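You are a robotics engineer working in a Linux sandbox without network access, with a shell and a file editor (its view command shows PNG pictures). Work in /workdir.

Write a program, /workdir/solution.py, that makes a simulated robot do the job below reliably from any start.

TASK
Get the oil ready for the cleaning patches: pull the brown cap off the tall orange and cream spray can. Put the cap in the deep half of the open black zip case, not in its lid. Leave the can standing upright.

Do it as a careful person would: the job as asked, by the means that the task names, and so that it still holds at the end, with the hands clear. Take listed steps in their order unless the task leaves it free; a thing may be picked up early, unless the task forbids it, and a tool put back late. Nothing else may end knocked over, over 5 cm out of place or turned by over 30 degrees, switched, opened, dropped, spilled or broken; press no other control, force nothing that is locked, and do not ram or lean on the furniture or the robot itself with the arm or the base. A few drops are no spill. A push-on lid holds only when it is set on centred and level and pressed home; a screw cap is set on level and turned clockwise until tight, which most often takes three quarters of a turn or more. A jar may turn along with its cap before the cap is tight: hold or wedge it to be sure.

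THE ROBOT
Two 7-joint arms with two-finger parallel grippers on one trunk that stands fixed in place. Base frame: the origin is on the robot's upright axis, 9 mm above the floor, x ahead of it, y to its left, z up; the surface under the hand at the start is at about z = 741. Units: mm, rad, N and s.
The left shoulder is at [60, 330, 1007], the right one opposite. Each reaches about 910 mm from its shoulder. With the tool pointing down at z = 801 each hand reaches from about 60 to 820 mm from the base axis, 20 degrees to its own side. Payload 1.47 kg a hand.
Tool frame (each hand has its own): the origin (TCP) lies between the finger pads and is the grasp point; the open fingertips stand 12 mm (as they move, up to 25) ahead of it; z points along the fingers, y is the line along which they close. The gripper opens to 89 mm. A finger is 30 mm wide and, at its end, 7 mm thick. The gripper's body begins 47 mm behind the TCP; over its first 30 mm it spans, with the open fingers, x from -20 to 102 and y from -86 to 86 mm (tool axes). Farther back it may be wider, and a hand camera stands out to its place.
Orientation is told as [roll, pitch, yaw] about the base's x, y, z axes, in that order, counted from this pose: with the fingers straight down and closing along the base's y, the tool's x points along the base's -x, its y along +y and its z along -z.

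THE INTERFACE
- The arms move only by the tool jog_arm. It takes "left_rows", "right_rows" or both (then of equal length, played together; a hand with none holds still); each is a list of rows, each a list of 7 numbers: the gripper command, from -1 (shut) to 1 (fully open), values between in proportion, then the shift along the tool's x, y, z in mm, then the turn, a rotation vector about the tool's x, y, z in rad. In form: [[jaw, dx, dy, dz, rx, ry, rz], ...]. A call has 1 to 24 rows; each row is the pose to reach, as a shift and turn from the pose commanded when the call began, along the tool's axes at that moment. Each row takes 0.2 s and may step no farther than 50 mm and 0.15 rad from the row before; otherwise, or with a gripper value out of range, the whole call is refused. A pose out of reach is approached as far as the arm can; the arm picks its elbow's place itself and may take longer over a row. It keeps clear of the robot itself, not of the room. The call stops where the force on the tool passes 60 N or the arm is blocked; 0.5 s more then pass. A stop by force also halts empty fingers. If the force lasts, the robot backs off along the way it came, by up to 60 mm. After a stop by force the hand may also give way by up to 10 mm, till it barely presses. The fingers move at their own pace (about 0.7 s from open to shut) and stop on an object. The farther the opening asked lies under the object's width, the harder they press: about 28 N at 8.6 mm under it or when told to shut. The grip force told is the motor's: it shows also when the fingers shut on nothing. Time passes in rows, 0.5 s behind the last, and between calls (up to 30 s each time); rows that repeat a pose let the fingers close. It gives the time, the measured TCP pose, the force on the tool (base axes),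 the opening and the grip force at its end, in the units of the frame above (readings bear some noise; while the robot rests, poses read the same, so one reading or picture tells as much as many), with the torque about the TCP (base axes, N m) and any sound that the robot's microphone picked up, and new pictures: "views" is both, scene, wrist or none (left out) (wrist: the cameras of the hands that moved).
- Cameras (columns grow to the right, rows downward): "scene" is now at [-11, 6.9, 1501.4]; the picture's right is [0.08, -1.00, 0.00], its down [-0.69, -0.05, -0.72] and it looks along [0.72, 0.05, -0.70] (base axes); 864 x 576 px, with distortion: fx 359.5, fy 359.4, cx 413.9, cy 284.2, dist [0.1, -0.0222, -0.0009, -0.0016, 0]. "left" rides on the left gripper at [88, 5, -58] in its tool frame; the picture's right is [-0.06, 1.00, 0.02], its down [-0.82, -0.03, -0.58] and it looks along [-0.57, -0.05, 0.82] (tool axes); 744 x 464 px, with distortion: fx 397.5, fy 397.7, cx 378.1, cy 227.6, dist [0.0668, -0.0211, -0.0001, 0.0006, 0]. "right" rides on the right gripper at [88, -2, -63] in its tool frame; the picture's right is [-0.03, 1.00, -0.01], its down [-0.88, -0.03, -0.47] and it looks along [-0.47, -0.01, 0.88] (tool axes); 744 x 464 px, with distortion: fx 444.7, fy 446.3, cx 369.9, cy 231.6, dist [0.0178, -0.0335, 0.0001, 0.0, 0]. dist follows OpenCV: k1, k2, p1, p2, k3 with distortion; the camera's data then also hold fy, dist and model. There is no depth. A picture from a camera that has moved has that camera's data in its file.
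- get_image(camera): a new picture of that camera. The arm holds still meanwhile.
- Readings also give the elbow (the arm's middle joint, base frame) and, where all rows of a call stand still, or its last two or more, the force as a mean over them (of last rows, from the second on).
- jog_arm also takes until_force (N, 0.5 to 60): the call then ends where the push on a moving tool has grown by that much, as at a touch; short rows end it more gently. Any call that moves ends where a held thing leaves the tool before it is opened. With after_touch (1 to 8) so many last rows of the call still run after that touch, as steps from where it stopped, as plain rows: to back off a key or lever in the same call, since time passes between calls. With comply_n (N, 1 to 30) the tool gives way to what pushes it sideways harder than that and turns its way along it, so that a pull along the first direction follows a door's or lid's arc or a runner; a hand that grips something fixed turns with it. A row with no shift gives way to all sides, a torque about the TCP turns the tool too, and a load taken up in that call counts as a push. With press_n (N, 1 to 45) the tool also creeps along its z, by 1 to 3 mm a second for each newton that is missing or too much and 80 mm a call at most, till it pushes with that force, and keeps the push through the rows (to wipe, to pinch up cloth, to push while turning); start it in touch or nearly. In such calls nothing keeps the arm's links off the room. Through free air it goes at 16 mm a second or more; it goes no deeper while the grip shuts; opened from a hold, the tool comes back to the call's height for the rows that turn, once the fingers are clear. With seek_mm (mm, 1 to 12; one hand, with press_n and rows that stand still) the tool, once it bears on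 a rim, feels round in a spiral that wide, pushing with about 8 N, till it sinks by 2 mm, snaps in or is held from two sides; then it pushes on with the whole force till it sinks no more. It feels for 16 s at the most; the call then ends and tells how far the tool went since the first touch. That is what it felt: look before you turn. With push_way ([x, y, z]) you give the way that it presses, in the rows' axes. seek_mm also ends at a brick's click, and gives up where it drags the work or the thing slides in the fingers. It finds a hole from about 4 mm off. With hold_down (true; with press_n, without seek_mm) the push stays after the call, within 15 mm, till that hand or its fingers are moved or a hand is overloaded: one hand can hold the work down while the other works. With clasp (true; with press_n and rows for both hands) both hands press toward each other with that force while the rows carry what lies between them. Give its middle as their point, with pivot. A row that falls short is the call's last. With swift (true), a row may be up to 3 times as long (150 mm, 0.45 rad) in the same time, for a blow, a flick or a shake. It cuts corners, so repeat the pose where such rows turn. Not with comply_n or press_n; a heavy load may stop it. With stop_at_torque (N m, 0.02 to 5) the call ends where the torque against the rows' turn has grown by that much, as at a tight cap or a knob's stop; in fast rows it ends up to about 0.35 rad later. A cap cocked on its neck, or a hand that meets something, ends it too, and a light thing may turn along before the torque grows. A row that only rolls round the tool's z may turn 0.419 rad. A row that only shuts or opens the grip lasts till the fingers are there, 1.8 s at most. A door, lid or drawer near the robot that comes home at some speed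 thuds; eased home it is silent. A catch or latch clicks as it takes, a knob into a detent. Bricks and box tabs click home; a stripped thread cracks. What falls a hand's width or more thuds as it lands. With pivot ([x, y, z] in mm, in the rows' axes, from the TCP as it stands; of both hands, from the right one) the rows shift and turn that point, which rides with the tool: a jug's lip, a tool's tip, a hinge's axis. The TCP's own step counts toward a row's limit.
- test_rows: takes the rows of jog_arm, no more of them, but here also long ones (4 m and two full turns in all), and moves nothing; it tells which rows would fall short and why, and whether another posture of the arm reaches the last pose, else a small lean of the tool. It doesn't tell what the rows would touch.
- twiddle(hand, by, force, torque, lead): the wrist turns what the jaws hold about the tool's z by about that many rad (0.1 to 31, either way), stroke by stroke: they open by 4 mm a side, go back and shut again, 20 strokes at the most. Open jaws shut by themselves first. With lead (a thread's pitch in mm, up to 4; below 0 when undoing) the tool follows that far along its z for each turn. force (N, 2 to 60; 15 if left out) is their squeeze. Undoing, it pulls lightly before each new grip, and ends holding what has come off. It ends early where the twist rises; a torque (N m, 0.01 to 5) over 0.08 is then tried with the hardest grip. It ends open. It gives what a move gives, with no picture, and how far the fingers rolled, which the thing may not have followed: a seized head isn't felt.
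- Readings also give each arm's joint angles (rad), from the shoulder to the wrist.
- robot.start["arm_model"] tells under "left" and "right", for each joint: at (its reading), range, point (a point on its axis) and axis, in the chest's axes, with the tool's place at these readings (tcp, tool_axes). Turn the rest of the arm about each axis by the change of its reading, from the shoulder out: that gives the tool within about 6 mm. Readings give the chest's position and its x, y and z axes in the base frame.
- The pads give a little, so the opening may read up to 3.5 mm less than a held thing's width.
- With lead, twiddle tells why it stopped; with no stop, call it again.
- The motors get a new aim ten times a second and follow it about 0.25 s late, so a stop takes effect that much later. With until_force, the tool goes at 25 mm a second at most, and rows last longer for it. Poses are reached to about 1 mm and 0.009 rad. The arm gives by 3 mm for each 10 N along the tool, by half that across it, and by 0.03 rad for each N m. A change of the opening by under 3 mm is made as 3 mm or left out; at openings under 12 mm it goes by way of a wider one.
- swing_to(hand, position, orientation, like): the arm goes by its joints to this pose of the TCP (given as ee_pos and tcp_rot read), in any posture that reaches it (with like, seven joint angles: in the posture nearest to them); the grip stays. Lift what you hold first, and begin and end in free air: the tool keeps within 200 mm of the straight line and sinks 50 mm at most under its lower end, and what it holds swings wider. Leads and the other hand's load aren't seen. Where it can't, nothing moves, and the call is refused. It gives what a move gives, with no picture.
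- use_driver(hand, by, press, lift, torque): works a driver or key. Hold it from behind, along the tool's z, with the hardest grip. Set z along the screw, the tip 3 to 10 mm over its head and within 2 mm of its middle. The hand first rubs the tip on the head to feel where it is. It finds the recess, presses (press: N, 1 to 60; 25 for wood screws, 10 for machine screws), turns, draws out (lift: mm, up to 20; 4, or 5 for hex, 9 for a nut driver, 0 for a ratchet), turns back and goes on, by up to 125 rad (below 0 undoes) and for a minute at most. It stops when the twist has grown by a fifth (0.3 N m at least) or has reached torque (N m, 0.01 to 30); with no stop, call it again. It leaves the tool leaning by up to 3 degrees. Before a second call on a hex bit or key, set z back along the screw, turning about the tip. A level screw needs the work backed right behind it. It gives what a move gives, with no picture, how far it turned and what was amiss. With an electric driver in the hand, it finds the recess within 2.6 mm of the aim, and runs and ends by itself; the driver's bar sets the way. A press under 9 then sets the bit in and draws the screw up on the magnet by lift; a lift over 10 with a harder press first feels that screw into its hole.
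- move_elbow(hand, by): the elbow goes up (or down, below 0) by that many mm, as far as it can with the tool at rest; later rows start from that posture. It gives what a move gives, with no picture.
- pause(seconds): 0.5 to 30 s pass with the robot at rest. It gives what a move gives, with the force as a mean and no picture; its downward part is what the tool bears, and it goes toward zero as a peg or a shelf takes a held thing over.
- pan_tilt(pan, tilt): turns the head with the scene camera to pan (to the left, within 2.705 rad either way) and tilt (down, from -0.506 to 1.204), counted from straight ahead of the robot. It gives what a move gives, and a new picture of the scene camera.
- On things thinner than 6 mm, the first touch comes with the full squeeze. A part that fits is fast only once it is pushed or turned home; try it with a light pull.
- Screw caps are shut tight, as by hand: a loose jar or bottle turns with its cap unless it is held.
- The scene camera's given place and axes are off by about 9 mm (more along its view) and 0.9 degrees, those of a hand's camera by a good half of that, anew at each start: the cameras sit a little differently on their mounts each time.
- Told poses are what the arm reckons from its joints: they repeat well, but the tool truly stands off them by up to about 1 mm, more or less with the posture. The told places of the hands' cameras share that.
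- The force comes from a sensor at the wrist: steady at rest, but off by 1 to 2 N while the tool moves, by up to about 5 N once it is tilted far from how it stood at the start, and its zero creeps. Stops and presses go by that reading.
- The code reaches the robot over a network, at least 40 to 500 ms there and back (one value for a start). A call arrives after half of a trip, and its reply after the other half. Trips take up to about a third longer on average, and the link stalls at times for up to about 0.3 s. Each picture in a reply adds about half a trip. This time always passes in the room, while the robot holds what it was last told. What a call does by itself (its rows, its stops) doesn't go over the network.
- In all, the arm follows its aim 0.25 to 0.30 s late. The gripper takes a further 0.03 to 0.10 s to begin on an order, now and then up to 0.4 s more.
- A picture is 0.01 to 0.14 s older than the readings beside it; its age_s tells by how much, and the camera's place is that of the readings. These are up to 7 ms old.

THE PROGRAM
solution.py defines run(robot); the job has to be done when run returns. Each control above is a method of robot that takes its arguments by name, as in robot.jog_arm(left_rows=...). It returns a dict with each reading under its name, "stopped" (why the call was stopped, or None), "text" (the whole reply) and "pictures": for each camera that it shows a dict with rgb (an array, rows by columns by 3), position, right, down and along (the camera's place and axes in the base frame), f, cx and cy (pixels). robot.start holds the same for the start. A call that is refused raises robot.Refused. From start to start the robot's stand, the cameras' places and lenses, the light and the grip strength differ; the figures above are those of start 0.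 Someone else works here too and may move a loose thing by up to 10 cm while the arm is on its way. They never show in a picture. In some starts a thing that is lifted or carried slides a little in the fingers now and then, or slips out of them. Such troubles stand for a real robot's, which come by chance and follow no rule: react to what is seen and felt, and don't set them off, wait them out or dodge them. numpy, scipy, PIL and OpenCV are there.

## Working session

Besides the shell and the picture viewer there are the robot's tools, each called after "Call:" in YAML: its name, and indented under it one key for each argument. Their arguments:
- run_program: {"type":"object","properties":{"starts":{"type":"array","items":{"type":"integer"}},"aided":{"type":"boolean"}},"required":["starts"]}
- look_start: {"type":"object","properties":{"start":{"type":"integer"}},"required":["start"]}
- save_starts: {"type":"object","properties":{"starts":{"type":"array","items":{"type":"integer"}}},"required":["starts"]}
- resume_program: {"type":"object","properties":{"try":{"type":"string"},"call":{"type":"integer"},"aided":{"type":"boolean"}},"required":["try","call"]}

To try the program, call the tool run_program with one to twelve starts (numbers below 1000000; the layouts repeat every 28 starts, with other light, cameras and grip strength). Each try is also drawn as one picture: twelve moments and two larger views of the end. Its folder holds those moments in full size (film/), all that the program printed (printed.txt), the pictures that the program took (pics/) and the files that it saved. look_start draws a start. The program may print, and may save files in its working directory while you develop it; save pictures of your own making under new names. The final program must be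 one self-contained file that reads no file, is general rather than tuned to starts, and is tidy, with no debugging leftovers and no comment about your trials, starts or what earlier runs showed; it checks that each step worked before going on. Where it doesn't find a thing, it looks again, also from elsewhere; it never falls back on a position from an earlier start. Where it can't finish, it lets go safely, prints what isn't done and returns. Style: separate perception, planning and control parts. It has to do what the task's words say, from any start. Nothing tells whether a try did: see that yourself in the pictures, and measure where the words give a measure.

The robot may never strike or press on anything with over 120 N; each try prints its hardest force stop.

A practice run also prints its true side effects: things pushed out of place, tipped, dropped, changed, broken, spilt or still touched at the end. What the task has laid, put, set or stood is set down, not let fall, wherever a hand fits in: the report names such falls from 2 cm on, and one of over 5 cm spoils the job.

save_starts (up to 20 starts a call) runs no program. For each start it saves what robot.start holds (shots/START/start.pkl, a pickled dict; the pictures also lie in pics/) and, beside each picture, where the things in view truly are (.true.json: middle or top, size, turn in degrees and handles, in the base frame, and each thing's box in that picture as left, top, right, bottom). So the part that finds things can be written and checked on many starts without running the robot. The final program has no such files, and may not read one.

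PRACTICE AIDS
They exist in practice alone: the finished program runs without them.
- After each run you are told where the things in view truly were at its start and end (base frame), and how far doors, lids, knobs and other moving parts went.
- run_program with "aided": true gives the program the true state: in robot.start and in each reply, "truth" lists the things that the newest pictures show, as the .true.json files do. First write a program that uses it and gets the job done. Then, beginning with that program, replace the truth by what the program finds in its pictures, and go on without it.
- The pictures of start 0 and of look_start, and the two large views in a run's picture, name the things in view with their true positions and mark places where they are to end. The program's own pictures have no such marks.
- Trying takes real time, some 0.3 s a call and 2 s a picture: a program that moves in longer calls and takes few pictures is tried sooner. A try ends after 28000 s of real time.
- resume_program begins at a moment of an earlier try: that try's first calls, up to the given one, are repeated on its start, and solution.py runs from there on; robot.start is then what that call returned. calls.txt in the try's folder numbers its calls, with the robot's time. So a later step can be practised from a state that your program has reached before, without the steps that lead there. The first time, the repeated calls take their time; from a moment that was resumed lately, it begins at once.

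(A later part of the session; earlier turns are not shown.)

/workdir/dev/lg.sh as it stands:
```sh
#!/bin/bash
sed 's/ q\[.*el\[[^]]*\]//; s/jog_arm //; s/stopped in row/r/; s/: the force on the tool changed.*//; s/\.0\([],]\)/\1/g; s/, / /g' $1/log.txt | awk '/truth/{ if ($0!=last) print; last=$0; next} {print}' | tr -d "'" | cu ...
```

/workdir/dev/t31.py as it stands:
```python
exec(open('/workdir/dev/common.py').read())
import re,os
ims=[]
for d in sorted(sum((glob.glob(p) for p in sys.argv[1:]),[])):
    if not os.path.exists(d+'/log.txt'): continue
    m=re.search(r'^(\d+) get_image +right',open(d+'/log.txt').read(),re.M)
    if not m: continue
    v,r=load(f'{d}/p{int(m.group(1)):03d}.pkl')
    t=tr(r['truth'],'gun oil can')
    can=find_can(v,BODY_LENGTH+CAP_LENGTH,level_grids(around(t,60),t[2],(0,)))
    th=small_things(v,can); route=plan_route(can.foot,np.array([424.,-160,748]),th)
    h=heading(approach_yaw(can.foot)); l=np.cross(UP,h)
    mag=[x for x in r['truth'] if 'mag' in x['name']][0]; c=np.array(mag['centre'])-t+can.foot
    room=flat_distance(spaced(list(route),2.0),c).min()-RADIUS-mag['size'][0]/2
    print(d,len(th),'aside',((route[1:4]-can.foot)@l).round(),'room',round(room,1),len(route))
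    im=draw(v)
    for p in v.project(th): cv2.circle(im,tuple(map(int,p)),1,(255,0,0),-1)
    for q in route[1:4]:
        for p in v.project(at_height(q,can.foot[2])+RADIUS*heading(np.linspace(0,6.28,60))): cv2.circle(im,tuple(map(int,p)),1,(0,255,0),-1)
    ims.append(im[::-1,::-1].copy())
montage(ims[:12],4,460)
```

Call:
run_program:
  starts: [56,57,58,60,92,93]
  aided: true

```text
start 56: the program ran to its end; ended at 422 s after 380 calls; force stops 0; side effects: none; picture: runs/014_start56/film.png
truly, at the start (base frame, mm): gun oil can middle [901.0, -243.0, 819.0], turned -102.0 degrees; cleaning kit case top [379.0, 230.0, 749.0], turned -92.0 degrees; kit case lid middle [376.0, 72.0, 765.0], turned to 189.6 degrees (shut 0.0, open 200.0); patch tin lid middle [357.0, 213.0, 772.0], turned -94.0 degrees; lid middle [418.0, 196.0, 762.0], turned 176.0 degrees; patch tin middle [357.0, 213.0, 761.0], turned -94.0 degrees; cleaning kit case middle [379.0, 225.0, 769.0], turned -92.0 degrees; small oil bottle middle [420.0, 232.0, 762.0], turned 176.0 degrees; muzzle guide middle [367.0, 272.0, 761.0], turned -84.0 degrees; cleaning patch middle [500.0, -469.0, 742.0], its own corners [[489.0, -434.0, 743.0], [494.0, -505.0, 741.0], [512.0, -504.0, 741.0], [507.0, -433.0, 742.0]], 100% lying open; kit case zip middle [336.0, 314.0, 784.0], slid to -0.0 (shut 0.0, open 92.0); rifle trigger middle [560.0, 205.0, 779.0], turned to -0.0 degrees (shut 0.0, open 10.0); cleaning patch middle [532.0, -475.0, 742.0], its own corners [[528.0, -438.0, 742.0], [518.0, -509.0, 741.0], [535.0, -511.0, 741.0], [546.0, -441.0, 743.0]], 100% lying open; air rifle middle [541.0, 284.0, 783.0], turned -63.0 degrees; safety catch middle [629.0, 192.0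, 809.0], slid to -4.0 (shut -4.0, open 4.0); cleaning patch middle [563.0, -481.0, 742.0], its own corners [[550.0, -446.0, 741.0], [559.0, -517.0, 742.0], [577.0, -514.0, 743.0], [567.0, -444.0, 741.0]], 100% lying open
truly, at the end (base frame, mm): gun oil can middle [901.0, -242.0, 819.0], turned -129.0 degrees; cleaning kit case top [381.0, 229.0, 749.0], turned -92.0 degrees; pull-through cable middle [536.0, 411.0, 819.0]; scope objective lens middle [554.0, 465.0, 812.0], turned to 48.0 degrees (shut 0.0, open 96.0); kit case zip middle [338.0, 315.0, 784.0], slid to -0.0 (shut 0.0, open 92.0); instruction card middle [485.0, 324.0, 775.0], its own corners [[433.0, 379.0, 746.0], [481.0, 249.0, 745.0], [536.0, 269.0, 805.0], [489.0, 399.0, 805.0]], 79% lying open; cleaning patch middle [500.0, -469.0, 742.0], its own corners [[489.0, -434.0, 743.0], [494.0, -505.0, 741.0], [512.0, -504.0, 741.0], [507.0, -433.0, 742.0]], 100% lying open; gun oil can cap middle [360.0, 219.0, 799.0], turned -113.0 degrees; muzzle guide middle [368.0, 272.0, 762.0], turned -84.0 degrees; cleaning patch middle [532.0, -475.0, 742.0], its own corners [[528.0, -438.0, 742.0], [518.0, -509.0, 741.0], [535.0, -511.0, 741.0], [546.0, -441.0, 743.0]], 100% lying open; elevation dial middle [660.0, 325.0, 836.0], turned to -0.0 degrees (shut -90.0, open 90.0); cleaning patch middle [563.0, -481.0, 742.0], its own corners [[550.0, -446.0, 741.0], [559.0, -517.0, 742.0], [577.0, -514.0, 743.0], [567.0, -444.0, 741.0]], 100% lying open; small oil bottle middle [421.0, 232.0, 763.0], turned 177.0 degrees; stock wax tin lid middle [539.0, -591.0, 764.0], turned -86.0 degrees; cleaning kit case middle [380.0, 225.0, 769.0], turned -92.0 degrees; patch tin lid middle [358.0, 213.0, 772.0],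 turned -94.0 degrees
truly, parts that move: kit case lid turns from 0 (shut) to 200 (open) degrees: 189.6 at the start, 189.4 to 189.7 on the way, 189.6 at the end; kit case zip slides from 0 (shut) to 92 (open) mm: -0 at the start, -0 to -0 on the way, -0 at the end; rifle trigger turns from 0 (shut) to 10 (open) degrees: -0 at the start, -0 to -0 on the way, -0 at the end; safety catch slides from -4 (shut) to 4 (open) mm: -4 at the start, -4 to -4 on the way, -4 at the end; scope objective lens turns from 0 (shut) to 96 (open) degrees: 48 at the start, 48 to 48 on the way, 48 at the end; elevation dial turns from -90 (shut) to 90 (open) degrees: -0 at the start, -0 to -0 on the way, -0 at the end; windage dial turns from -90 (shut) to 90 (open) degrees: 0 at the start, 0 to 0 on the way, 0 at the end; scope zoom ring turns from 0 (shut) to 90 (open) degrees: 0 at the start, 0 to 0 on the way, 0 at the end
The can has slipped by 39 mm in the fingers; gripping it anew.
The can has slipped by 39 mm in the fingers; gripping it anew.
The can has slipped by 40 mm in the fingers; gripping it anew.
The can has slipped by 40 mm in the fingers; gripping it anew.
The can has slipped by 40 mm in the fingers; gripping it anew.
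The can has slipped by 40 mm in the fingers; gripping it anew.
The can has slipped by 40 mm in the fingers; gripping it anew.
The can has slipped by 40 mm in the fingers; gripping it anew.
The can has slipped by 42 mm in the fingers; gripping it anew.
The can has slipped by 44 mm in the fingers; gripping it anew.
Trouble: stopped in row 1 (right hand): the force on the tool changed by as much as was asked; the commanded pose now lies on the row's line, as far along as the tool got
The can has slipped by 39 mm in the fingers; gripping it anew.
The can has slipped by 39 mm in the fingers; gripping it anew.
The can has slipped by 38 mm in the fingers; gripping it anew.
The can has slipped by 35 mm in the fingers; gripping it anew.
The can has slipped by 34 mm in the fingers; gripping it anew.
The can has slipped by 35 mm in the fingers; gripping it anew.
The can has slipped by 35 mm in the fingers; gripping it anew.
The can has slipped by 36 mm in the fingers; gripping it anew.
The can has slipped by 35 mm in the fingers; gripping it anew.
The can has slipped by 36 mm in the fingers; gripping it anew.
The can has slipped by 33 mm in the fingers; gripping it anew.
The can has slipped by 35 mm in the fingers; gripping it anew.
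Done: the cap is in the deep half of the case and the can stands upright in its place.

start 57: the program ran to its end; ended at 574 s after 461 calls; force stops 0; side effects: none; picture: runs/014_start57/film.png
truly, at the start (base frame, mm): gun oil can middle [910.0, -331.0, 819.0], turned -104.0 degrees; cleaning kit case top [410.0, 164.0, 749.0], turned -94.0 degrees; patch tin lid middle [386.0, 148.0, 772.0], turned -96.0 degrees; kit case lid middle [400.0, 6.0, 765.0], turned to 189.6 degrees (shut 0.0, open 200.0); lid middle [448.0, 128.0, 762.0], turned 174.0 degrees; patch tin middle [386.0, 148.0, 761.0], turned -96.0 degrees; cleaning kit case middle [409.0, 159.0, 769.0], turned -94.0 degrees; small oil bottle middle [450.0, 164.0, 762.0], turned 174.0 degrees; kit case zip middle [370.0, 250.0, 784.0], slid to 0.0 (shut 0.0, open 92.0); muzzle guide middle [399.0, 207.0, 761.0], turned -86.0 degrees; rifle trigger middle [589.0, 131.0, 779.0], turned to -0.0 degrees (shut 0.0, open 10.0); instruction card middle [519.0, 253.0, 775.0], its own corners [[470.0, 310.0, 746.0], [512.0, 179.0, 745.0], [568.0, 197.0, 806.0], [527.0, 328.0, 805.0]], 79% lying open; air rifle middle [574.0, 211.0, 783.0], turned -65.0 degrees; safety catch middle [658.0, 115.0, 809.0], slid to -4.0 (shut -4.0, open 4.0); scope zoom ring middle [699.0, 165.0, 828.0], turned to 0.0 degrees (shut 0.0, open 90.0); gun cleaning mat middle [616.0, 103.0, 742.0], its own corners [[353.0, 623.0, 728.0], [602.0, -480.0, 743.0], [973.0, -376.0, 743.0], [623.0, 577.0, 725.0]], 100% lying open
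truly, at the end (base frame, mm): gun oil can middle [916.0, -320.0, 819.0], turned -113.0 degrees; cleaning kit case top [410.0, 164.0, 749.0], turned -95.0 degrees; pull-through cable middle [575.0, 338.0, 819.0]; scope objective lens middle [594.0, 391.0, 812.0], turned to 48.0 degrees (shut 0.0, open 96.0); kit case zip middle [371.0, 250.0, 784.0], slid to -0.0 (shut 0.0, open 92.0); cleaning patch middle [500.0, -539.0, 742.0], its own corners [[491.0, -504.0, 743.0], [492.0, -575.0, 741.0], [510.0, -575.0, 741.0], [509.0, -504.0, 742.0]], 100% lying open; instruction card middle [519.0, 253.0, 775.0], its own corners [[470.0, 310.0, 746.0], [512.0, 179.0, 745.0], [568.0, 197.0, 805.0], [527.0, 328.0, 805.0]], 79% lying open; cleaning patch middle [531.0, -547.0, 742.0], its own corners [[529.0, -510.0, 742.0], [516.0, -580.0, 741.0], [533.0, -583.0, 741.0], [547.0, -514.0, 743.0]], 100% lying open; pull-through grip middle [432.0, 649.0, 716.0], turned -155.0 degrees; muzzle guide middle [400.0, 207.0, 762.0], turned -87.0 degrees; cleaning patch middle [562.0, -554.0, 742.0], its own corners [[550.0, -519.0, 741.0], [557.0, -590.0, 742.0], [574.0, -588.0, 743.0], [568.0, -518.0, 741.0]], 100% lying open; gun oil can cap middle [391.0, 155.0, 799.0], turned -99.0 degrees; stock wax tin lid middle [456.0, -688.0, 764.0], turned -46.0 degrees; cleaning patch middle [594.0, -562.0, 742.0], its own corners [[587.0, -526.0, 741.0], [582.0, -597.0, 743.0], [600.0, -598.0, 742.0], [605.0, -527.0, 741.0]], 100% lying open; stock wax tin middle [456.0, -688.0, 753.0], turned -46.0 degrees
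truly, parts that move: kit case lid turns from 0 (shut) to 200 (open) degrees: 189.6 at the start, 189.5 to 189.6 on the way, 189.6 at the end; kit case zip slides from 0 (shut) to 92 (open) mm: 0 at the start, 0 to 0 on the way, -0 at the end; rifle trigger turns from 0 (shut) to 10 (open) degrees: -0 at the start, -0 to -0 on the way, -0 at the end; safety catch slides from -4 (shut) to 4 (open) mm: -4 at the start, -4 to -3.9 on the way, -3.9 at the end; scope zoom ring turns from 0 (shut) to 90 (open) degrees: 0 at the start, 0 to 0 on the way, 0 at the end; scope objective lens turns from 0 (shut) to 96 (open) degrees: 48 at the start, 48 to 48 on the way, 48 at the end; eyepiece ring turns from -90 (shut) to 90 (open) degrees: 0 at the start, 0 to 0 on the way, 0 at the end; gun oil can button slides from 0 (shut) to 3 (open) mm: -0 at the start, -0 to -0 on the way, -0 at the end
The can has slipped by 39 mm in the fingers; gripping it anew.
The can has slipped by 39 mm in the fingers; gripping it anew.
The can has slipped by 39 mm in the fingers; gripping it anew.
The can has slipped by 40 mm in the fingers; gripping it anew.
The can has slipped by 39 mm in the fingers; gripping it anew.
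The can has slipped by 38 mm in the fingers; gripping it anew.
The can has slipped by 38 mm in the fingers; gripping it anew.
The can has slipped by 39 mm in the fingers; gripping it anew.
The can has slipped by 39 mm in the fingers; gripping it anew.
The can has slipped by 40 mm in the fingers; gripping it anew.
The can has slipped by 42 mm in the fingers; gripping it anew.
The can has slipped by 42 mm in the fingers; gripping it anew.
The can has slipped by 41 mm in the fingers; gripping it anew.
The can has slipped by 42 mm in the fingers; gripping it anew.
The can has slipped by 44 mm in the fingers; gripping it anew.
The can has slipped by 35 mm in the fingers; gripping it anew.
The can has slipped by 35 mm in the fingers; gripping it anew.
The can has slipped by 35 mm in the fingers; gripping it anew.
The can has slipped by 40 mm in the fingers; gripping it anew.
The can has slipped by 39 mm in the fingers; gripping it anew.
The can has slipped by 38 mm in the fingers; gripping it anew.
The can has slipped by 37 mm in the fingers; gripping it anew.
The can has slipped by 37 mm in the fingers; gripping it anew.
The can has slipped by 37 mm in the fingers; gripping it anew.
The can has slipped by 38 mm in the fingers; gripping it anew.
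The can has slipped by 37 mm in the fingers; gripping it anew.
Done: the cap is in the deep half of the case and the can stands upright in its place.

start 58: the program ran to its end; ended at 305 s after 201 calls; force stops 0; side effects: oil can was pushed out of place; picture: runs/014_start58/film.png
truly, at the start (base frame, mm): gun oil can middle [915.0, -233.0, 833.0], turned -105.0 degrees; cleaning kit case top [419.0, 266.0, 763.0], turned -95.0 degrees; kit case lid middle [407.0, 109.0, 779.0], turned to 189.6 degrees (shut 0.0, open 200.0); patch tin lid middle [396.0, 251.0, 785.0], turned -97.0 degrees; lid middle [456.0, 230.0, 776.0], turned 173.0 degrees; patch tin middle [396.0, 251.0, 775.0], turned -97.0 degrees; cleaning kit case middle [419.0, 262.0, 782.0], turned -95.0 degrees; small oil bottle middle [460.0, 267.0, 776.0], turned 173.0 degrees; cleaning patch middle [503.0, -437.0, 755.0], its own corners [[494.0, -402.0, 757.0], [494.0, -473.0, 755.0], [512.0, -473.0, 755.0], [512.0, -402.0, 755.0]], 100% lying open; muzzle guide middle [409.0, 310.0, 775.0], turned -87.0 degrees; cleaning patch middle [534.0, -445.0, 755.0], its own corners [[532.0, -408.0, 755.0], [518.0, -478.0, 755.0], [536.0, -482.0, 755.0], [550.0, -412.0, 756.0]], 100% lying open; kit case zip middle [380.0, 353.0, 797.0], slid to -0.0 (shut 0.0, open 92.0); rifle trigger middle [598.0, 232.0, 792.0], turned to -0.0 degrees (shut 0.0, open 10.0); cleaning patch middle [565.0, -453.0, 755.0], its own corners [[553.0, -418.0, 755.0], [559.0, -489.0, 755.0], [577.0, -487.0, 757.0], [571.0, -416.0, 755.0]], 100% lying open; air rifle middle [584.0, 312.0, 796.0], turned -66.0 degrees; safety catch middle [666.0, 216.0, 823.0], slid to -4.0 (shut -4.0, open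 4.0)
truly, at the end (base frame, mm): gun oil can middle [529.0, -195.0, 831.0], turned -71.0 degrees; cleaning kit case top [419.0, 266.0, 763.0], turned -95.0 degrees; gun oil can cap middle [519.0, -199.0, 911.0], turned -71.0 degrees; kit case zip middle [380.0, 353.0, 797.0], slid to -0.0 (shut 0.0, open 92.0); pull-through cable middle [586.0, 439.0, 833.0]; scope objective lens middle [606.0, 492.0, 826.0], turned to 48.0 degrees (shut 0.0, open 96.0); stock wax tin lid middle [484.0, -526.0, 777.0], turned -128.0 degrees; instruction card middle [529.0, 355.0, 789.0], its own corners [[481.0, 412.0, 759.0], [522.0, 281.0, 759.0], [578.0, 298.0, 819.0], [537.0, 430.0, 819.0]], 79% lying open; muzzle guide middle [409.0, 310.0, 775.0], turned -87.0 degrees; cleaning patch middle [503.0, -437.0, 755.0], its own corners [[494.0, -402.0, 757.0], [494.0, -473.0, 755.0], [512.0, -473.0, 755.0], [512.0, -402.0, 755.0]], 100% lying open; stock wax tin middle [484.0, -526.0, 767.0], turned -128.0 degrees; cleaning patch middle [534.0, -445.0, 755.0], its own corners [[532.0, -408.0, 755.0], [518.0, -478.0, 755.0], [536.0, -482.0, 755.0], [550.0, -412.0, 756.0]], 100% lying open; patch tin lid middle [396.0, 251.0, 785.0], turned -97.0 degrees; small oil bottle middle [460.0, 267.0, 776.0], turned 173.0 degrees; cleaning kit case middle [419.0, 262.0, 782.0], turned -95.0 degrees; cleaning patch middle [565.0, -453.0, 755.0], its own corners [[553.0, -418.0, 755.0], [559.0, -489.0, 755.0], [577.0, -487.0, 757.0], [571.0, -416.0, 755.0]], 100% lying open
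truly, parts that move: kit case lid turns from 0 (shut) to 200 (open) degrees: 189.6 at the start, 189.6 to 189.6 on the way, 189.6 at the end; kit case zip slides from 0 (shut) to 92 (open) mm: -0 at the start, -0 to -0 on the way, -0 at the end; rifle trigger turns from 0 (shut) to 10 (open) degrees: -0 at the start, -0 to -0 on the way, -0 at the end; safety catch slides from -4 (shut) to 4 (open) mm: -4 at the start, -4 to -4 on the way, -4 at the end; scope objective lens turns from 0 (shut) to 96 (open) degrees: 48 at the start, 48 to 48 on the way, 48 at the end; elevation dial turns from -90 (shut) to 90 (open) degrees: -0 at the start, -0 to -0 on the way, -0 at the end; scope zoom ring turns from 0 (shut) to 90 (open) degrees: 0 at the start, 0 to 0 on the way, 0 at the end
The can has slipped by 39 mm in the fingers; gripping it anew.
The can has slipped by 39 mm in the fingers; gripping it anew.
The can has slipped by 39 mm in the fingers; gripping it anew.
The can has slipped by 39 mm in the fingers; gripping it anew.
The can has slipped by 39 mm in the fingers; gripping it anew.
The can has slipped by 40 mm in the fingers; gripping it anew.
The can has slipped by 40 mm in the fingers; gripping it anew.
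The can has slipped by 40 mm in the fingers; gripping it anew.
The can has slipped by 41 mm in the fingers; gripping it anew.
Trouble: stopped in row 2 (right hand): the force on the tool changed by as much as was asked; the commanded pose now lies on the row's line, as far along as the tool got
Trouble: the right hand's camera does not show the can standing
Trouble: the right hand's camera does not show the can standing
Trouble: the right hand's camera does not show the can standing
Trouble: the right hand's camera does not show the can standing
Trouble: the right hand's camera does not show the can standing
Trouble: the right hand's camera does not show the can standing
Trouble: the right hand's camera does not show the can standing
Trouble: the right hand's camera does not show the can standing
Trouble: the right hand's camera does not show the can standing
Not done: pull the cap off the can; put the cap in the case; leave the uncapped can upright in its place.

start 60: the program ran to its end; ended at 278 s after 232 calls; force stops 0; side effects: oil can tipped; oil can was pushed out of place; picture: runs/014_start60/film.png
truly, at the start (base frame, mm): gun oil can middle [883.0, -62.0, 819.0], turned -98.0 degrees; cleaning kit case top [330.0, 374.0, 749.0], turned -88.0 degrees; kit case lid middle [337.0, 216.0, 765.0], turned to 189.6 degrees (shut 0.0, open 200.0); lid middle [371.0, 343.0, 762.0], turned -180.0 degrees; rifle trigger middle [512.0, 361.0, 779.0], turned to -0.0 degrees (shut 0.0, open 10.0); safety catch middle [582.0, 354.0, 810.0], slid to -4.0 (shut -4.0, open 4.0); patch tin lid middle [308.0, 356.0, 772.0], turned -90.0 degrees; air rifle middle [488.0, 440.0, 783.0], turned -59.0 degrees; small oil bottle middle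 [370.0, 379.0, 762.0], turned -180.0 degrees; cleaning kit case middle [330.0, 370.0, 769.0], turned -88.0 degrees; patch tin middle [308.0, 356.0, 761.0], turned -90.0 degrees; eyepiece ring middle [655.0, 344.0, 833.0], turned to -0.0 degrees (shut -90.0, open 90.0); gun cleaning mat middle [541.0, 337.0, 742.0], its own corners [[222.0, 825.0, 728.0], [593.0, -244.0, 743.0], [950.0, -99.0, 743.0], [495.0, 808.0, 725.0]], 100% lying open; scope zoom ring middle [617.0, 408.0, 829.0], turned to 0.0 degrees (shut 0.0, open 90.0); muzzle guide middle [315.0, 416.0, 761.0], turned -80.0 degrees; cleaning patch middle [498.0, -314.0, 742.0], its own corners [[485.0, -280.0, 743.0], [494.0, -351.0, 741.0], [512.0, -349.0, 741.0], [503.0, -278.0, 742.0]], 100% lying open
truly, at the end (base frame, mm): gun oil can middle [462.0, -120.0, 769.0], turned -35.0 degrees; cleaning kit case top [330.0, 374.0, 749.0], turned -88.0 degrees; pull-through cable middle [474.0, 566.0, 820.0]; instruction card middle [429.0, 476.0, 776.0], its own corners [[373.0, 526.0, 746.0], [430.0, 401.0, 746.0], [484.0, 425.0, 806.0], [428.0, 551.0, 805.0]], 79% lying open; kit case zip middle [281.0, 456.0, 784.0], slid to -0.0 (shut 0.0, open 92.0); scope objective lens middle [488.0, 620.0, 812.0], turned to 48.0 degrees (shut 0.0, open 96.0); elevation dial middle [603.0, 489.0, 836.0], turned to -0.0 degrees (shut -90.0, open 90.0); small oil bottle middle [370.0, 379.0, 762.0], turned -180.0 degrees; muzzle guide middle [315.0, 416.0, 761.0], turned -80.0 degrees; patch tin lid middle [308.0, 356.0, 772.0], turned -90.0 degrees; air rifle middle [488.0, 440.0, 783.0], turned -59.0 degrees; cleaning kit case middle [330.0, 370.0, 769.0], turned -88.0 degrees; scope zoom ring middle [617.0,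 408.0, 829.0], turned to 0.0 degrees (shut 0.0, open 90.0); rifle trigger middle [512.0, 361.0, 779.0], turned to -0.0 degrees (shut 0.0, open 10.0); lid middle [371.0, 343.0, 762.0], turned -180.0 degrees; windage dial middle [590.0, 477.0, 793.0], turned to 0.0 degrees (shut -90.0, open 90.0)
truly, parts that move: kit case lid turns from 0 (shut) to 200 (open) degrees: 189.6 at the start, 189.6 to 189.6 on the way, 189.6 at the end; rifle trigger turns from 0 (shut) to 10 (open) degrees: -0 at the start, -0 to -0 on the way, -0 at the end; safety catch slides from -4 (shut) to 4 (open) mm: -4 at the start, -4 to -3.9 on the way, -3.9 at the end; eyepiece ring turns from -90 (shut) to 90 (open) degrees: -0 at the start, -0 to -0 on the way, -0 at the end; scope zoom ring turns from 0 (shut) to 90 (open) degrees: 0 at the start, 0 to 0 on the way, 0 at the end; scope objective lens turns from 0 (shut) to 96 (open) degrees: 48 at the start, 48 to 48 on the way, 48 at the end; elevation dial turns from -90 (shut) to 90 (open) degrees: -0 at the start, -0 to -0 on the way, -0 at the end; windage dial turns from -90 (shut) to 90 (open) degrees: 0 at the start, 0 to 0 on the way, 0 at the end
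The can has slipped by 39 mm in the fingers; gripping it anew.
The can has slipped by 39 mm in the fingers; gripping it anew.
The can has slipped by 39 mm in the fingers; gripping it anew.
The can has slipped by 35 mm in the fingers; gripping it anew.
The can has slipped by 31 mm in the fingers; gripping it anew.
The can has slipped by 37 mm in the fingers; gripping it anew.
The can has slipped by 39 mm in the fingers; gripping it anew.
The can has slipped by 40 mm in the fingers; gripping it anew.
The can has slipped by 38 mm in the fingers; gripping it anew.
The can has slipped by 39 mm in the fingers; gripping it anew.
The can has slipped by 40 mm in the fingers; gripping it anew.
The can has slipped by 40 mm in the fingers; gripping it anew.
The can has slipped by 40 mm in the fingers; gripping it anew.
The can has slipped by 31 mm in the fingers; gripping it anew.
Trouble: the right hand lost what it held
Trouble: the can is not in sight
Trouble: the can is not in sight
Trouble: the can is not in sight
Trouble: the can is not in sight
Trouble: the can is not in sight
Trouble: the can is not in sight
Trouble: the can is not in sight
Trouble: the can is not in sight
Trouble: the can is not in sight
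Not done: pull the cap off the can; put the cap in the case; leave the uncapped can upright in its place.

start 92: the program ran to its end; ended at 288 s after 224 calls; force stops 0; side effects: oil can was pushed out of place; picture: runs/014_start92/film.png
truly, at the start (base frame, mm): gun oil can middle [930.0, -255.0, 821.0], turned -94.0 degrees; cleaning kit case top [347.0, 140.0, 751.0], turned -84.0 degrees; air rifle middle [500.0, 217.0, 785.0], turned -55.0 degrees; rifle trigger middle [530.0, 141.0, 780.0], turned to -0.0 degrees (shut 0.0, open 10.0); safety catch middle [600.0, 138.0, 811.0], slid to -4.0 (shut -4.0, open 4.0); lid middle [391.0, 112.0, 764.0], turned -176.0 degrees; small oil bottle middle [387.0, 148.0, 764.0], turned -176.0 degrees; scope zoom ring middle [631.0, 195.0, 830.0], turned to 0.0 degrees (shut 0.0, open 90.0); patch tin lid middle [327.0, 121.0, 774.0], turned -86.0 degrees; cleaning kit case middle [348.0, 136.0, 770.0], turned -84.0 degrees; instruction card middle [439.0, 248.0, 777.0], its own corners [[380.0, 295.0, 748.0], [445.0, 174.0, 747.0], [497.0, 202.0, 807.0], [432.0, 323.0, 807.0]], 79% lying open; eyepiece ring middle [674.0, 134.0, 835.0], turned to -0.0 degrees (shut -90.0, open 90.0); patch tin middle [327.0, 121.0, 763.0], turned -86.0 degrees; elevation dial middle [612.0, 274.0, 838.0], turned to -0.0 degrees (shut -90.0, open 90.0); kit case lid middle [366.0, -17.0, 767.0], turned to 189.6 degrees (shut 0.0, open 200.0); muzzle guide middle [329.0, 181.0, 763.0], turned -76.0 degrees
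truly, at the end (base frame, mm): gun oil can middle [502.0, -208.0, 819.0], turned -51.0 degrees; cleaning kit case top [347.0, 140.0, 751.0], turned -84.0 degrees; gun oil can cap middle [491.0, -215.0, 899.0], turned -51.0 degrees; scope objective lens middle [487.0, 397.0, 814.0], turned to 48.0 degrees (shut 0.0, open 96.0); pull-through cable middle [478.0, 342.0, 821.0]; instruction card middle [439.0, 248.0, 777.0], its own corners [[380.0, 295.0, 748.0], [445.0, 174.0, 747.0], [497.0, 202.0, 807.0], [432.0, 323.0, 807.0]], 79% lying open; elevation dial middle [612.0, 274.0, 838.0], turned to -0.0 degrees (shut -90.0, open 90.0); kit case zip middle [293.0, 218.0, 785.0], slid to -0.0 (shut 0.0, open 92.0); pull-through grip middle [281.0, 622.0, 718.0], turned -144.0 degrees; cleaning patch middle [565.0, -534.0, 743.0], its own corners [[549.0, -502.0, 745.0], [563.0, -571.0, 743.0], [581.0, -568.0, 743.0], [567.0, -498.0, 744.0]], 100% lying open; cleaning patch middle [597.0, -536.0, 743.0], its own corners [[588.0, -500.0, 743.0], [588.0, -571.0, 743.0], [606.0, -572.0, 743.0], [606.0, -501.0, 745.0]], 100% lying open; stock wax tin lid middle [541.0, -644.0, 766.0], turned -86.0 degrees; muzzle guide middle [329.0, 181.0, 763.0], turned -76.0 degrees
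truly, parts that move: rifle trigger turns from 0 (shut) to 10 (open) degrees: -0 at the start, -0 to -0 on the way, -0 at the end; safety catch slides from -4 (shut) to 4 (open) mm: -4 at the start, -4 to -3.9 on the way, -3.9 at the end; scope zoom ring turns from 0 (shut) to 90 (open) degrees: 0 at the start, 0 to 0 on the way, 0 at the end; eyepiece ring turns from -90 (shut) to 90 (open) degrees: -0 at the start, -0 to -0 on the way, 0 at the end; elevation dial turns from -90 (shut) to 90 (open) degrees: -0 at the start, -0 to -0 on the way, -0 at the end; kit case lid turns from 0 (shut) to 200 (open) degrees: 189.6 at the start, 189.6 to 189.6 on the way, 189.6 at the end; scope objective lens turns from 0 (shut) to 96 (open) degrees: 48 at the start, 48 to 48 on the way, 48 at the end; windage dial turns from -90 (shut) to 90 (open) degrees: 0 at the start, 0 to 0 on the way, 0 at the end
The can has slipped by 23 mm in the fingers; gripping it anew.
The can has slipped by 38 mm in the fingers; gripping it anew.
The can has slipped by 40 mm in the fingers; gripping it anew.
The can has slipped by 39 mm in the fingers; gripping it anew.
The can has slipped by 39 mm in the fingers; gripping it anew.
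The can has slipped by 40 mm in the fingers; gripping it anew.
The can has slipped by 25 mm in the fingers; gripping it anew.
The can has slipped by 40 mm in the fingers; gripping it anew.
The can has slipped by 40 mm in the fingers; gripping it anew.
The can has slipped by 40 mm in the fingers; gripping it anew.
The can has slipped by 40 mm in the fingers; gripping it anew.
The can has slipped by 25 mm in the fingers; gripping it anew.
The can has slipped by 40 mm in the fingers; gripping it anew.
The can has slipped by 41 mm in the fingers; gripping it anew.
Trouble: stopped in row 2 (right hand): the force on the tool changed by as much as was asked; the commanded pose now lies on the row's line, as far along as the tool got
Trouble: the can is not in sight
Trouble: the can is not in sight
Trouble: the can is not in sight
Trouble: the can is not in sight
Trouble: the can is not in sight
Trouble: the can is not in sight
Trouble: the can is not in sight
Trouble: the can is not in sight
Trouble: the can is not in sight
Not done: pull the cap off the can; put the cap in the case; leave the uncapped can upright in its place.

start 93: the program ran to its end; ended at 468 s after 333 calls; force stops 0; side effects: oil can tipped; oil can was pushed out of place; picture: runs/014_start93/film.png
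truly, at the start (base frame, mm): gun oil can middle [911.0, -215.0, 820.0], turned -98.0 degrees; cleaning kit case top [359.0, 222.0, 750.0], turned -88.0 degrees; kit case lid middle [366.0, 65.0, 766.0], turned to 189.6 degrees (shut 0.0, open 200.0); patch tin lid middle [337.0, 205.0, 772.0], turned -90.0 degrees; lid middle [400.0, 191.0, 763.0], turned -180.0 degrees; cleaning kit case middle [359.0, 218.0, 769.0], turned -88.0 degrees; patch tin middle [337.0, 205.0, 762.0], turned -90.0 degrees; small oil bottle middle [399.0, 228.0, 763.0], turned -180.0 degrees; rifle trigger middle [541.0, 209.0, 779.0], turned to -0.0 degrees (shut 0.0, open 10.0); muzzle guide middle [344.0, 264.0, 762.0], turned -80.0 degrees; air rifle middle [517.0, 288.0, 783.0], turned -59.0 degrees; safety catch middle [610.0, 202.0, 810.0], slid to -4.0 (shut -4.0, open 4.0); kit case zip middle [310.0, 304.0, 784.0], slid to -0.0 (shut 0.0, open 92.0); instruction card middle [458.0, 324.0, 776.0], its own corners [[403.0, 375.0, 746.0], [459.0, 249.0, 746.0], [513.0, 273.0, 806.0], [457.0, 399.0, 806.0]], 79% lying open; scope zoom ring middle [646.0, 256.0, 829.0], turned to 0.0 degrees (shut 0.0, open 90.0); eyepiece ring middle [684.0, 192.0, 833.0], turned to -0.0 degrees (shut -90.0, open 90.0)
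truly, at the end (base frame, mm): gun oil can middle [512.0, -143.0, 772.0], turned -38.0 degrees; cleaning kit case top [359.0, 223.0, 750.0], turned -88.0 degrees; pull-through cable middle [504.0, 414.0, 820.0]; scope objective lens middle [517.0, 468.0, 813.0], turned to 48.0 degrees (shut 0.0, open 96.0); instruction card middle [458.0, 324.0, 776.0], its own corners [[403.0, 375.0, 746.0], [459.0, 249.0, 746.0], [513.0, 273.0, 806.0], [457.0, 399.0, 806.0]], 79% lying open; kit case zip middle [310.0, 304.0, 784.0], slid to 0.0 (shut 0.0, open 92.0); elevation dial middle [632.0, 336.0, 837.0], turned to -0.0 degrees (shut -90.0, open 90.0); stock wax tin lid middle [492.0, -575.0, 764.0], turned -80.0 degrees; cleaning patch middle [526.0, -466.0, 742.0], its own corners [[512.0, -432.0, 744.0], [522.0, -503.0, 742.0], [539.0, -501.0, 742.0], [530.0, -430.0, 742.0]], 100% lying open; muzzle guide middle [344.0, 264.0, 762.0], turned -80.0 degrees; gun oil can cap middle [343.0, 208.0, 800.0], turned -102.0 degrees; stock wax tin middle [492.0, -575.0, 754.0], turned -80.0 degrees; cleaning patch middle [558.0, -470.0, 742.0], its own corners [[551.0, -434.0, 742.0], [546.0, -505.0, 742.0], [564.0, -507.0, 742.0], [569.0, -436.0, 743.0]], 100% lying open; small oil bottle middle [399.0, 228.0, 763.0], turned -179.0 degrees; cleaning kit case middle [359.0, 218.0, 769.0], turned -88.0 degrees; patch tin lid middle [338.0, 205.0, 772.0], turned -90.0 degrees
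truly, parts that move: kit case lid turns from 0 (shut) to 200 (open) degrees: 189.6 at the start, 189.6 to 189.6 on the way, 189.6 at the end; rifle trigger turns from 0 (shut) to 10 (open) degrees: -0 at the start, -0 to -0 on the way, -0 at the end; safety catch slides from -4 (shut) to 4 (open) mm: -4 at the start, -4 to -4 on the way, -4 at the end; kit case zip slides from 0 (shut) to 92 (open) mm: -0 at the start, -0 to -0 on the way, 0 at the end; scope zoom ring turns from 0 (shut) to 90 (open) degrees: 0 at the start, 0 to 0 on the way, 0 at the end; eyepiece ring turns from -90 (shut) to 90 (open) degrees: -0 at the start, -0 to -0 on the way, -0 at the end; scope objective lens turns from 0 (shut) to 96 (open) degrees: 48 at the start, 48 to 48 on the way, 48 at the end; elevation dial turns from -90 (shut) to 90 (open) degrees: -0 at the start, -0 to -0 on the way, -0 at the end
The can has slipped by 35 mm in the fingers; gripping it anew.
The can has slipped by 37 mm in the fingers; gripping it anew.
The can has slipped by 38 mm in the fingers; gripping it anew.
The can has slipped by 29 mm in the fingers; gripping it anew.
The can has slipped by 31 mm in the fingers; gripping it anew.
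The can has slipped by 39 mm in the fingers; gripping it anew.
The can has slipped by 37 mm in the fingers; gripping it anew.
The can has slipped by 38 mm in the fingers; gripping it anew.
The can has slipped by 37 mm in the fingers; gripping it anew.
The can has slipped by 38 mm in the fingers; gripping it anew.
The can has slipped by 38 mm in the fingers; gripping it anew.
The can has slipped by 38 mm in the fingers; gripping it anew.
The can has slipped by 39 mm in the fingers; gripping it anew.
The can has slipped by 38 mm in the fingers; gripping it anew.
The can has slipped by 39 mm in the fingers; gripping it anew.
The can has slipped by 40 mm in the fingers; gripping it anew.
The can has slipped by 41 mm in the fingers; gripping it anew.
The can has slipped by 26 mm in the fingers; gripping it anew.
The can has slipped by 42 mm in the fingers; gripping it anew.
The can has slipped by 22 mm in the fingers; gripping it anew.
The can has slipped by 26 mm in the fingers; gripping it anew.
Trouble: the right hand lost what it held
Trouble: the can is not in sight
Trouble: the can is not in sight
Trouble: the can is not in sight
Trouble: the can is not in sight
Trouble: the can is not in sight
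Trouble: the can is not in sight
Trouble: the can is not in sight
Trouble: the can is not in sight
Trouble: the can is not in sight
Not done: leave the uncapped can upright in its place.
```

```bash
cd /workdir
for s in 58 60 93; do echo "=== $s"; dev/lg.sh runs/014_start$s > /tmp/l.txt; n=$(grep -n TROUBLE /tmp/l.txt | head -1 | cut -d: -f1); sed -n "$((n-24)),$((n+3))p" /tmp/l.txt | sed 's/(can cap.*//' | grep -v get_image; done
```

```text
=== 58
        truth [(oil can [580 -216 872] 0) 
     > slide -1.00 0.0s
135 R t188.7 [550.7 -212.2 892.6] [0 -1 0.77] F[0.2 -0.5 -0.9] gap 51.9 27.8 
        truth [(oil can [557 -206 873] 0) 
## FAULT
136 R t190.1 [550 -211.7 892.9] [0 -1 0.77] F[-0.4 0.1 1] gap 57.6 0.4 
        truth [(oil can [553 -204 833] 1) 
137 R t192.0 [550.5 -211.6 893] [0 -1 0.77] F[-0.1 -0.5 0.9] gap 51.9 28.0 
        truth [(oil can [556 -206 833] 0) 
138 R t193.6 [528.4 -201.1 892.5] [-0 -1 0.82] F[-0.2 0.4 1.6] gap 52.5 27.9 
        truth [(oil can [535 -194 832] 2) 
     > slide 40.00 0.0s
== stand_can
140 R t195.3 [528.5 -201.1 892.3] [0 -1 0.82] F[-0.6 0.3 2.2] gap 52.5 27.5 STOP r 2 (right hand)
141 R t196.6 [528.5 -200.9 892.4] [-0 -1 0.82] F[-0.5 0 1.6] gap 52.5 27.9 STOP r 3 (right hand)
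     > slide 41.00 0.0s
     > fit (Cyl([ 533.9 -194.6  756.4],[  0   0 100]) 0.81) 0.1s
144 R t198.9 [528.6 -201.2 892.4] [-0.02 -1 0.83] F[-0.2 -0.5 0.8] gap 64.8 0.0 
        truth [(oil can [530 -195 831] 6) 
145 R t200.2 [528.4 -201.3 892.3] [-0.01 -1 0.83] F[-0.6 -0.6 3.4] gap 64.8 0.0 STOP r 2 (right hand)
!! TROUBLE r 2 (right hand)
== clear_hands
146 R t203.8 [350.7 -400.2 1080] [0 -0.47 -0] F[-0.1 -1.2 0.4] gap 64.8 0.2 
        truth [(oil can [529 -195 831] 7) 
=== 60
        truth [(oil can [497 -133 815] 0) 
     > fit (Cyl([ 497.4 -133.4  741.4],[  0   0 100]) 0.83) 0.1s
193 R t219.9 [492.9 -138.8 867.4] [-0.01 -1 0.99] F[0 -0.2 0.4] gap 65.0 0.2 
        truth [(oil can [497 -133 815] 0) 
194 R t221.8 [493 -139.6 836.4] [0.02 -1 0.97] F[0 -0.1 0.1] gap 65.0 0.2 
195 R t223.6 [492.9 -139.8 836.3] [0.02 -1 0.97] F[-0.1 -0.2 0.3] gap 52.4 28.0 
        truth [(oil can [497 -133 815] 0) 
196 R t225.0 [492.7 -139.6 875.1] [-0 -0.99 0.99] F[0.2 -0.2 -2.1] gap 52.1 27.3 
        truth [(oil can [497 -133 854] 1) 
     > slide -1.00 0.0s
198 R t226.7 [436.3 -159.3 875.3] [-0 -1 1.08] F[-0.1 -0.1 -1.7] gap 52.1 27.4 
        truth [(oil can [440 -152 854] 1) 
## FAULT
199 R t227.9 [436.5 -159.2 875.3] [-0 -1 1.08] F[0.2 -0.2 0.3] gap 57.8 0.2 HEARD thud 
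        truth [(oil can [460 -119 769] 89) 
200 R t229.3 [436.5 -159.2 875.3] [-0 -1 1.08] F[0.3 0 0.3] gap 0.0 22.6 
        truth [(oil can [462 -120 769] 89) 
     > slide -12.00 0.0s
== stand_can
202 R t232.3 [436.4 -159.1 849.5] [-0 -1 1.08] F[-0.1 -0.1 0.2] gap 0.0 22.7 
        truth [(oil can [462 -120 769] 89) 
!! TROUBLE the right hand lost what it held
!! TROUBLE the right hand lost what it held
== clear_hands
203 R t233.9 [436.4 -159.1 849.5] [-0 -1 1.08] F[-0.2 -0.3 0.2] gap 63.8 0.1 
=== 93
        truth [(oil can [415 -163 816] 0) 
291 R t397.2 [411.9 -170.2 861.1] [0 -0.99 1.14] F[-1.5 0.5 -0.1] gap 52.4 26.7 STOP r 3 (right hand)
     > slide 26.00 0.0s
     > fit (Cyl([ 414.  -163.   740.1],[  0   0 100]) 0.81) 0.1s
294 R t399.3 [411.9 -170.2 861.1] [0 -0.99 1.14] F[-1.8 0.3 -0.5] gap 64.8 0.1 
295 R t401.1 [410.6 -169.6 835] [0 -0.99 1.14] F[-1.3 -0.1 -0.5] gap 64.8 0.1 
296 R t402.7 [410.4 -169.3 835.1] [0 -0.99 1.14] F[-1.2 0 -0.5] gap 52.0 26.4 
        truth [(oil can [413 -162 816] 0) 
297 R t404.2 [410.8 -171 876.6] [-0 -1 1.14] F[-1.3 0.1 -2.3] gap 52.0 26.8 
        truth [(oil can [414 -164 857] 1) 
     > slide 1.00 0.0s
299 R t406.4 [460.9 -187.9 876.6] [0 -1 0.98] F[-1 0.4 -2.2] gap 52.0 26.9 
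        truth [(oil can [465 -181 857] 0) 
## FAULT
300 R t407.7 [460.8 -187.8 876.8] [0 -1 0.98] F[-1.1 0.3 0] gap 57.6 0.1 
        truth [(oil can [512 -143 772] 88) 
301 R t409.3 [460.8 -187.8 876.8] [0 -1 0.98] F[-1 0.2 -0.1] gap 0.0 21.7 
     > slide 45.00 0.0s
== stand_can
303 R t412.6 [461.2 -187.8 850.8] [0 -1 0.98] F[-1.1 0.3 -0.2] gap 0.0 22.0 
!! TROUBLE the right hand lost what it held
!! TROUBLE the right hand lost what it held
== clear_hands
304 R t414.4 [461.2 -187.8 850.9] [0 -1 0.98] F[-1.2 0.4 -0.2] gap 64.1 0.1 
```

```bash
cd /workdir; cat > dev/t32.py <<'E'
import sys,re,glob,os
for d in sorted(sum((glob.glob(p) for p in sys.argv[1:]),[])):
    if not os.path.exists(d+'/log.txt'): continue
    out=[]
    for l in open(d+'/log.txt'):
        if '## FAULT' in l: out.append('F')
        elif '> slide' in l: out.append(l.split()[2].replace('.00',''))
        elif l.startswith('== stand_can'): out.append('_')
        elif l.startswith('== pull_cap'): out.append('PULL')
        elif l.startswith('== close_in'): out.append('IN')
        elif 'TROUBLE' in l: out.append('!')
        elif 'HEARD thud' in l: out.append('thud')
    print(os.path.basename(d),' '.join(out))
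E
python dev/t32.py 'runs/01[234]*'; dev/lg.sh runs/014_start93 > /tmp/l.txt; n=$(grep -n TROUBLE /tmp/l.txt | head -1 | cut -d: -f1); sed -n "$((n-50)),$((n-24))p" /tmp/l.txt | sed 's/(can cap.*//' | grep -v get_image
```

```text
012_start58 IN -2 -3 -2 -3 -3 -3 -2 -3 -3 -3 -3 -3 -2 -3 -3 _ -3 PULL -3 -3 -3 -3 -3 -3 -3 -3 -3 -2 -3 -3 -3 -2 -3 _ -3
012_start84 IN 44 _ 44 IN -1 -1 -1 -2 -1 -2 -1 -1 -1 0 0 0 -1 0 -1 _ -1 PULL -1 0 -1 -1 -1 -1 -1 -1 -1 -1 2 2 5 6 5 _ 5
012_start85 IN 27 _ 26 IN 19 20 _ 20 19 19 _ 20 19 19 _ 19 IN -2 -2 -2 -2 -2 -2 -2 -2 -2 -2 -2 -2 -2 _ -2 PULL -2 -2 -2 -2 -2 6 5 5 5 5 5 5 12 11 11 _ 14
012_start87 IN -2 -2 -3 -3 -2 -2 -2 -3 -3 -3 -3 -3 -3 -3 -3 _ -3 PULL -3 -3 -3 -3 -3 -3 -3 -2 -3 -3 -2 -3 -3 -3 -3 _ -3
012_start89 IN 31 _ 31 IN 6 11 11 11 11 11 17 _ 21 IN ! ! IN 28 _ 28 IN ! ! IN 2 1 1 1 1 1 1 1 2 1 1 1 _ 1 PULL ! IN ! ! ! IN ! ! IN ! ! IN ! ! IN ! ! !
012_start90 IN 0 0 0 0 0 0 0 0 0 0 0 0 0 0 0 _ 0 PULL 0 0 0 -1 0 0 0 -1 0 0 0 0 -1 0 0 _ -1
013_start85 IN -1 -1 -1 -1 -1 -2 -1 -2 2 2 2 1 1 2 2 _ 1 PULL 7 7 8 7 7 7 7 8 7 7 7 7 7 7 7 _ 7
013_start89 IN 0 0 0 0 1 0 1 0 1 0 0 1 0 1 0 _ 0 PULL 0 0 3 8 8 8 8 8 7 8 8 8 8 8 8 _ 11
013_start91 IN -1 -1 -2 -1 -1 -1 -2 -1 -1 -2 -1 -1 -2 0 _ -1 PULL -2 -1 -1 -1 -1 -1 -1 -1 -1 -1 -2 0 -1 -1 _ -1
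013_start92 IN 34 _ 34 IN -2 -1 -2 -1 4 4 4 4 4 5 6 6 6 6 6 _ 6 PULL 6 5 8 8 8 9 8 8 9 9 9 8 9 11 11 _ 11
013_start93 IN 1 1 1 0 1 1 1 1 1 1 1 6 5 6 6 _ 5 PULL 5 6 5 5 5 5 5 5 5 5 6 5 5 6 6 _ 5
013_start94 IN 32 _ 31 IN 21 22 _ 21 21 22 _ 22 IN 48 49 _ 49 IN 42 92 _ 92 IN 0 -1 -1 -1 0 -1 -1 0 -1 -1 _ 0 PULL -1 -1 -1 -1 -1 -1 -1 -1 -1 -1 0 0 -1 -1 _ -1 ! ! ! ! ! ! ! ! ! !
014_start56 IN 0 1 F 39 _ 39 0 F 39 _ 39 -1 F 40 _ 40 -1 F 40 _ 40 0 F 41 _ 40 1 F 40 _ 40 0 F 40 _ 40 0 F 40 _ 40 0 F 42 _ 42 -1 F 44 _ 44 ! IN 0 0 F 39 _ 39 PULL -1 F 39 _ 39 0 F 38 _ 38 -1 F 35 _ 35 -1 F 35 _ 34 0 F 35 _ 35 -1 F 35 _ 35 -1 F 36 _ 36 -1 F 35 _ 35 -1 F 34 _ 36 -2 F 34 _ 33 1 F 35 _ 35
014_start57 IN -1 -1 F 39 _ 39 1 F 39 _ 39 0 F 39 _ 39 -1 F 40 _ 40 IN -2 -2 F 39 _ 39 -1 F 39 _ 38 -1 F 38 _ 38 IN -2 -2 F 40 _ 39 -2 F 40 _ 39 -1 F 39 _ 40 IN 0 0 F 42 _ 42 -1 F 42 _ 42 -1 F 41 _ 41 PULL -1 F 42 _ 42 -1 F 44 _ 44 IN -2 -1 F 35 _ 35 -2 F 36 _ 35 -2 F 35 _ 35 IN -1 -1 F 39 _ 40 IN 0 -1 F 39 _ 39 -2 F 38 _ 38 IN 0 0 F 37 _ 37 -1 F 38 _ 37 1 F 37 _ 37 IN -1 -1 F 38 _ 38 0 F 37 _ 37 IN -1
014_start58 IN -2 -1 F 39 _ 39 0 F 39 _ 39 0 F 40 _ 39 0 F 39 _ 39 0 F 40 _ 39 0 F 40 _ 40 -1 F 40 _ 40 0 F 40 _ 40 -1 F 40 _ 41 ! ! ! ! ! ! ! ! ! !
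014_start60 IN -1 -1 F 39 _ 39 0 F 39 _ 39 -1 F 38 _ 39 35 _ 35 32 _ 31 0 F 38 _ 37 1 F 39 _ 39 0 F 40 _ 40 0 F 38 _ 38 0 F 39 _ 39 -1 F 41 _ 40 40 _ 40 1 F 40 _ None IN -1 32 _ 31 -1 F thud -12 _ ! ! ! ! ! ! ! ! ! ! !
014_start92 IN -1 22 _ 23 -1 F 38 _ 38 -1 F 39 _ 40 -7 F 40 _ 39 2 F 39 _ 39 -1 F 40 _ 40 26 _ 25 1 F 40 _ 40 0 F 40 _ 40 0 F 39 _ 40 40 _ 40 26 _ 25 1 F 39 _ 40 -2 F 40 _ 41 ! ! ! ! ! ! ! ! ! !
014_start93 IN 1 35 _ 35 0 F 38 _ 37 0 F 38 _ 38 IN 1 29 _ 29 31 _ 31 0 F 39 _ 39 -1 F 37 _ 37 1 F 38 _ 38 0 F 38 _ 37 38 _ 38 38 _ 38 -1 F 38 _ 38 IN -1 -1 F 40 _ 39 IN 1 38 _ 38 38 _ 39 0 F 40 _ 40 3 F 41 _ 41 25 _ 26 0 F 42 _ 42 PULL 22 _ 22 26 _ 26 1 F 45 _ ! ! ! ! ! ! ! ! ! ! !
278 L t380.1 [388.3 480.3 1088.9] [-0 0 1.95] F[0 0 -0.5] gap 88.7 0.0 
== move_can
279 R t381.7 [411.8 -170.9 876.7] [0.01 -0.99 1.13] F[-1.5 0.2 -2.1] gap 52.0 26.4 
        truth [(oil can [415 -163 835] 0) 
        truth [(oil can [416 -163 835] 0) 
     > slide 22.00 0.0s
== stand_can
281 R t384.9 [412 -170.1 857.3] [0 -1 1.13] F[-1.1 0.3 0.2] gap 52.0 27.1 STOP r 11 (right hand)
        truth [(oil can [415 -162 816] 0) 
282 R t386.2 [411.6 -170.8 857.3] [0 -1 1.13] F[-1.5 0.2 0.4] gap 52.0 27.4 STOP r 3 (right hand)
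        truth [(oil can [415 -163 816] 0) 
     > slide 22.00 0.0s
     > fit (Cyl([ 414.5 -162.8  740.3],[  0   0 100]) 0.81) 0.1s
285 R t388.3 [411.6 -170.7 857.3] [0 -1 1.13] F[-1.7 0.3 0] gap 64.8 0.1 
286 R t389.9 [411.2 -170.2 834.9] [0 -1 1.14] F[-1.5 0.2 -0.4] gap 64.8 0.0 
287 R t391.5 [411.1 -170.3 834.8] [-0.01 -1 1.15] F[-1.1 0 -0.2] gap 52.0 27.5 
        truth [(oil can [414 -162 816] 0) 
288 R t393.0 [411.9 -170.2 877.9] [0 -0.99 1.14] F[-1.3 0 -2.2] gap 52.4 26.7 
        truth [(oil can [415 -163 832] 0) 
     > slide 26.00 0.0s
== stand_can
290 R t395.9 [412 -170.3 861.1] [0 -0.99 1.14] F[-1.6 0.1 -0.5] gap 52.4 27.2 STOP r 9 (right hand)
        truth [(oil can [415 -163 816] 0) 
```

```bash
cd /workdir && python dev/t31.py 'runs/014*'
```

```text
runs/014_start56 81 aside [-38. -38. -29.] room 12.1 12
runs/014_start57 107 aside [-46. -46. -34.] room 11.3 13
runs/014_start58 61 aside [-38. -38. -29.] room 12.2 12
runs/014_start60 122 aside [-38. -38. -29.] room 14.6 12
runs/014_start92 69 aside [-46. -46. -34.] room 10.4 13
runs/014_start93 85 aside [-46. -46. -34.] room 10.0 12
```

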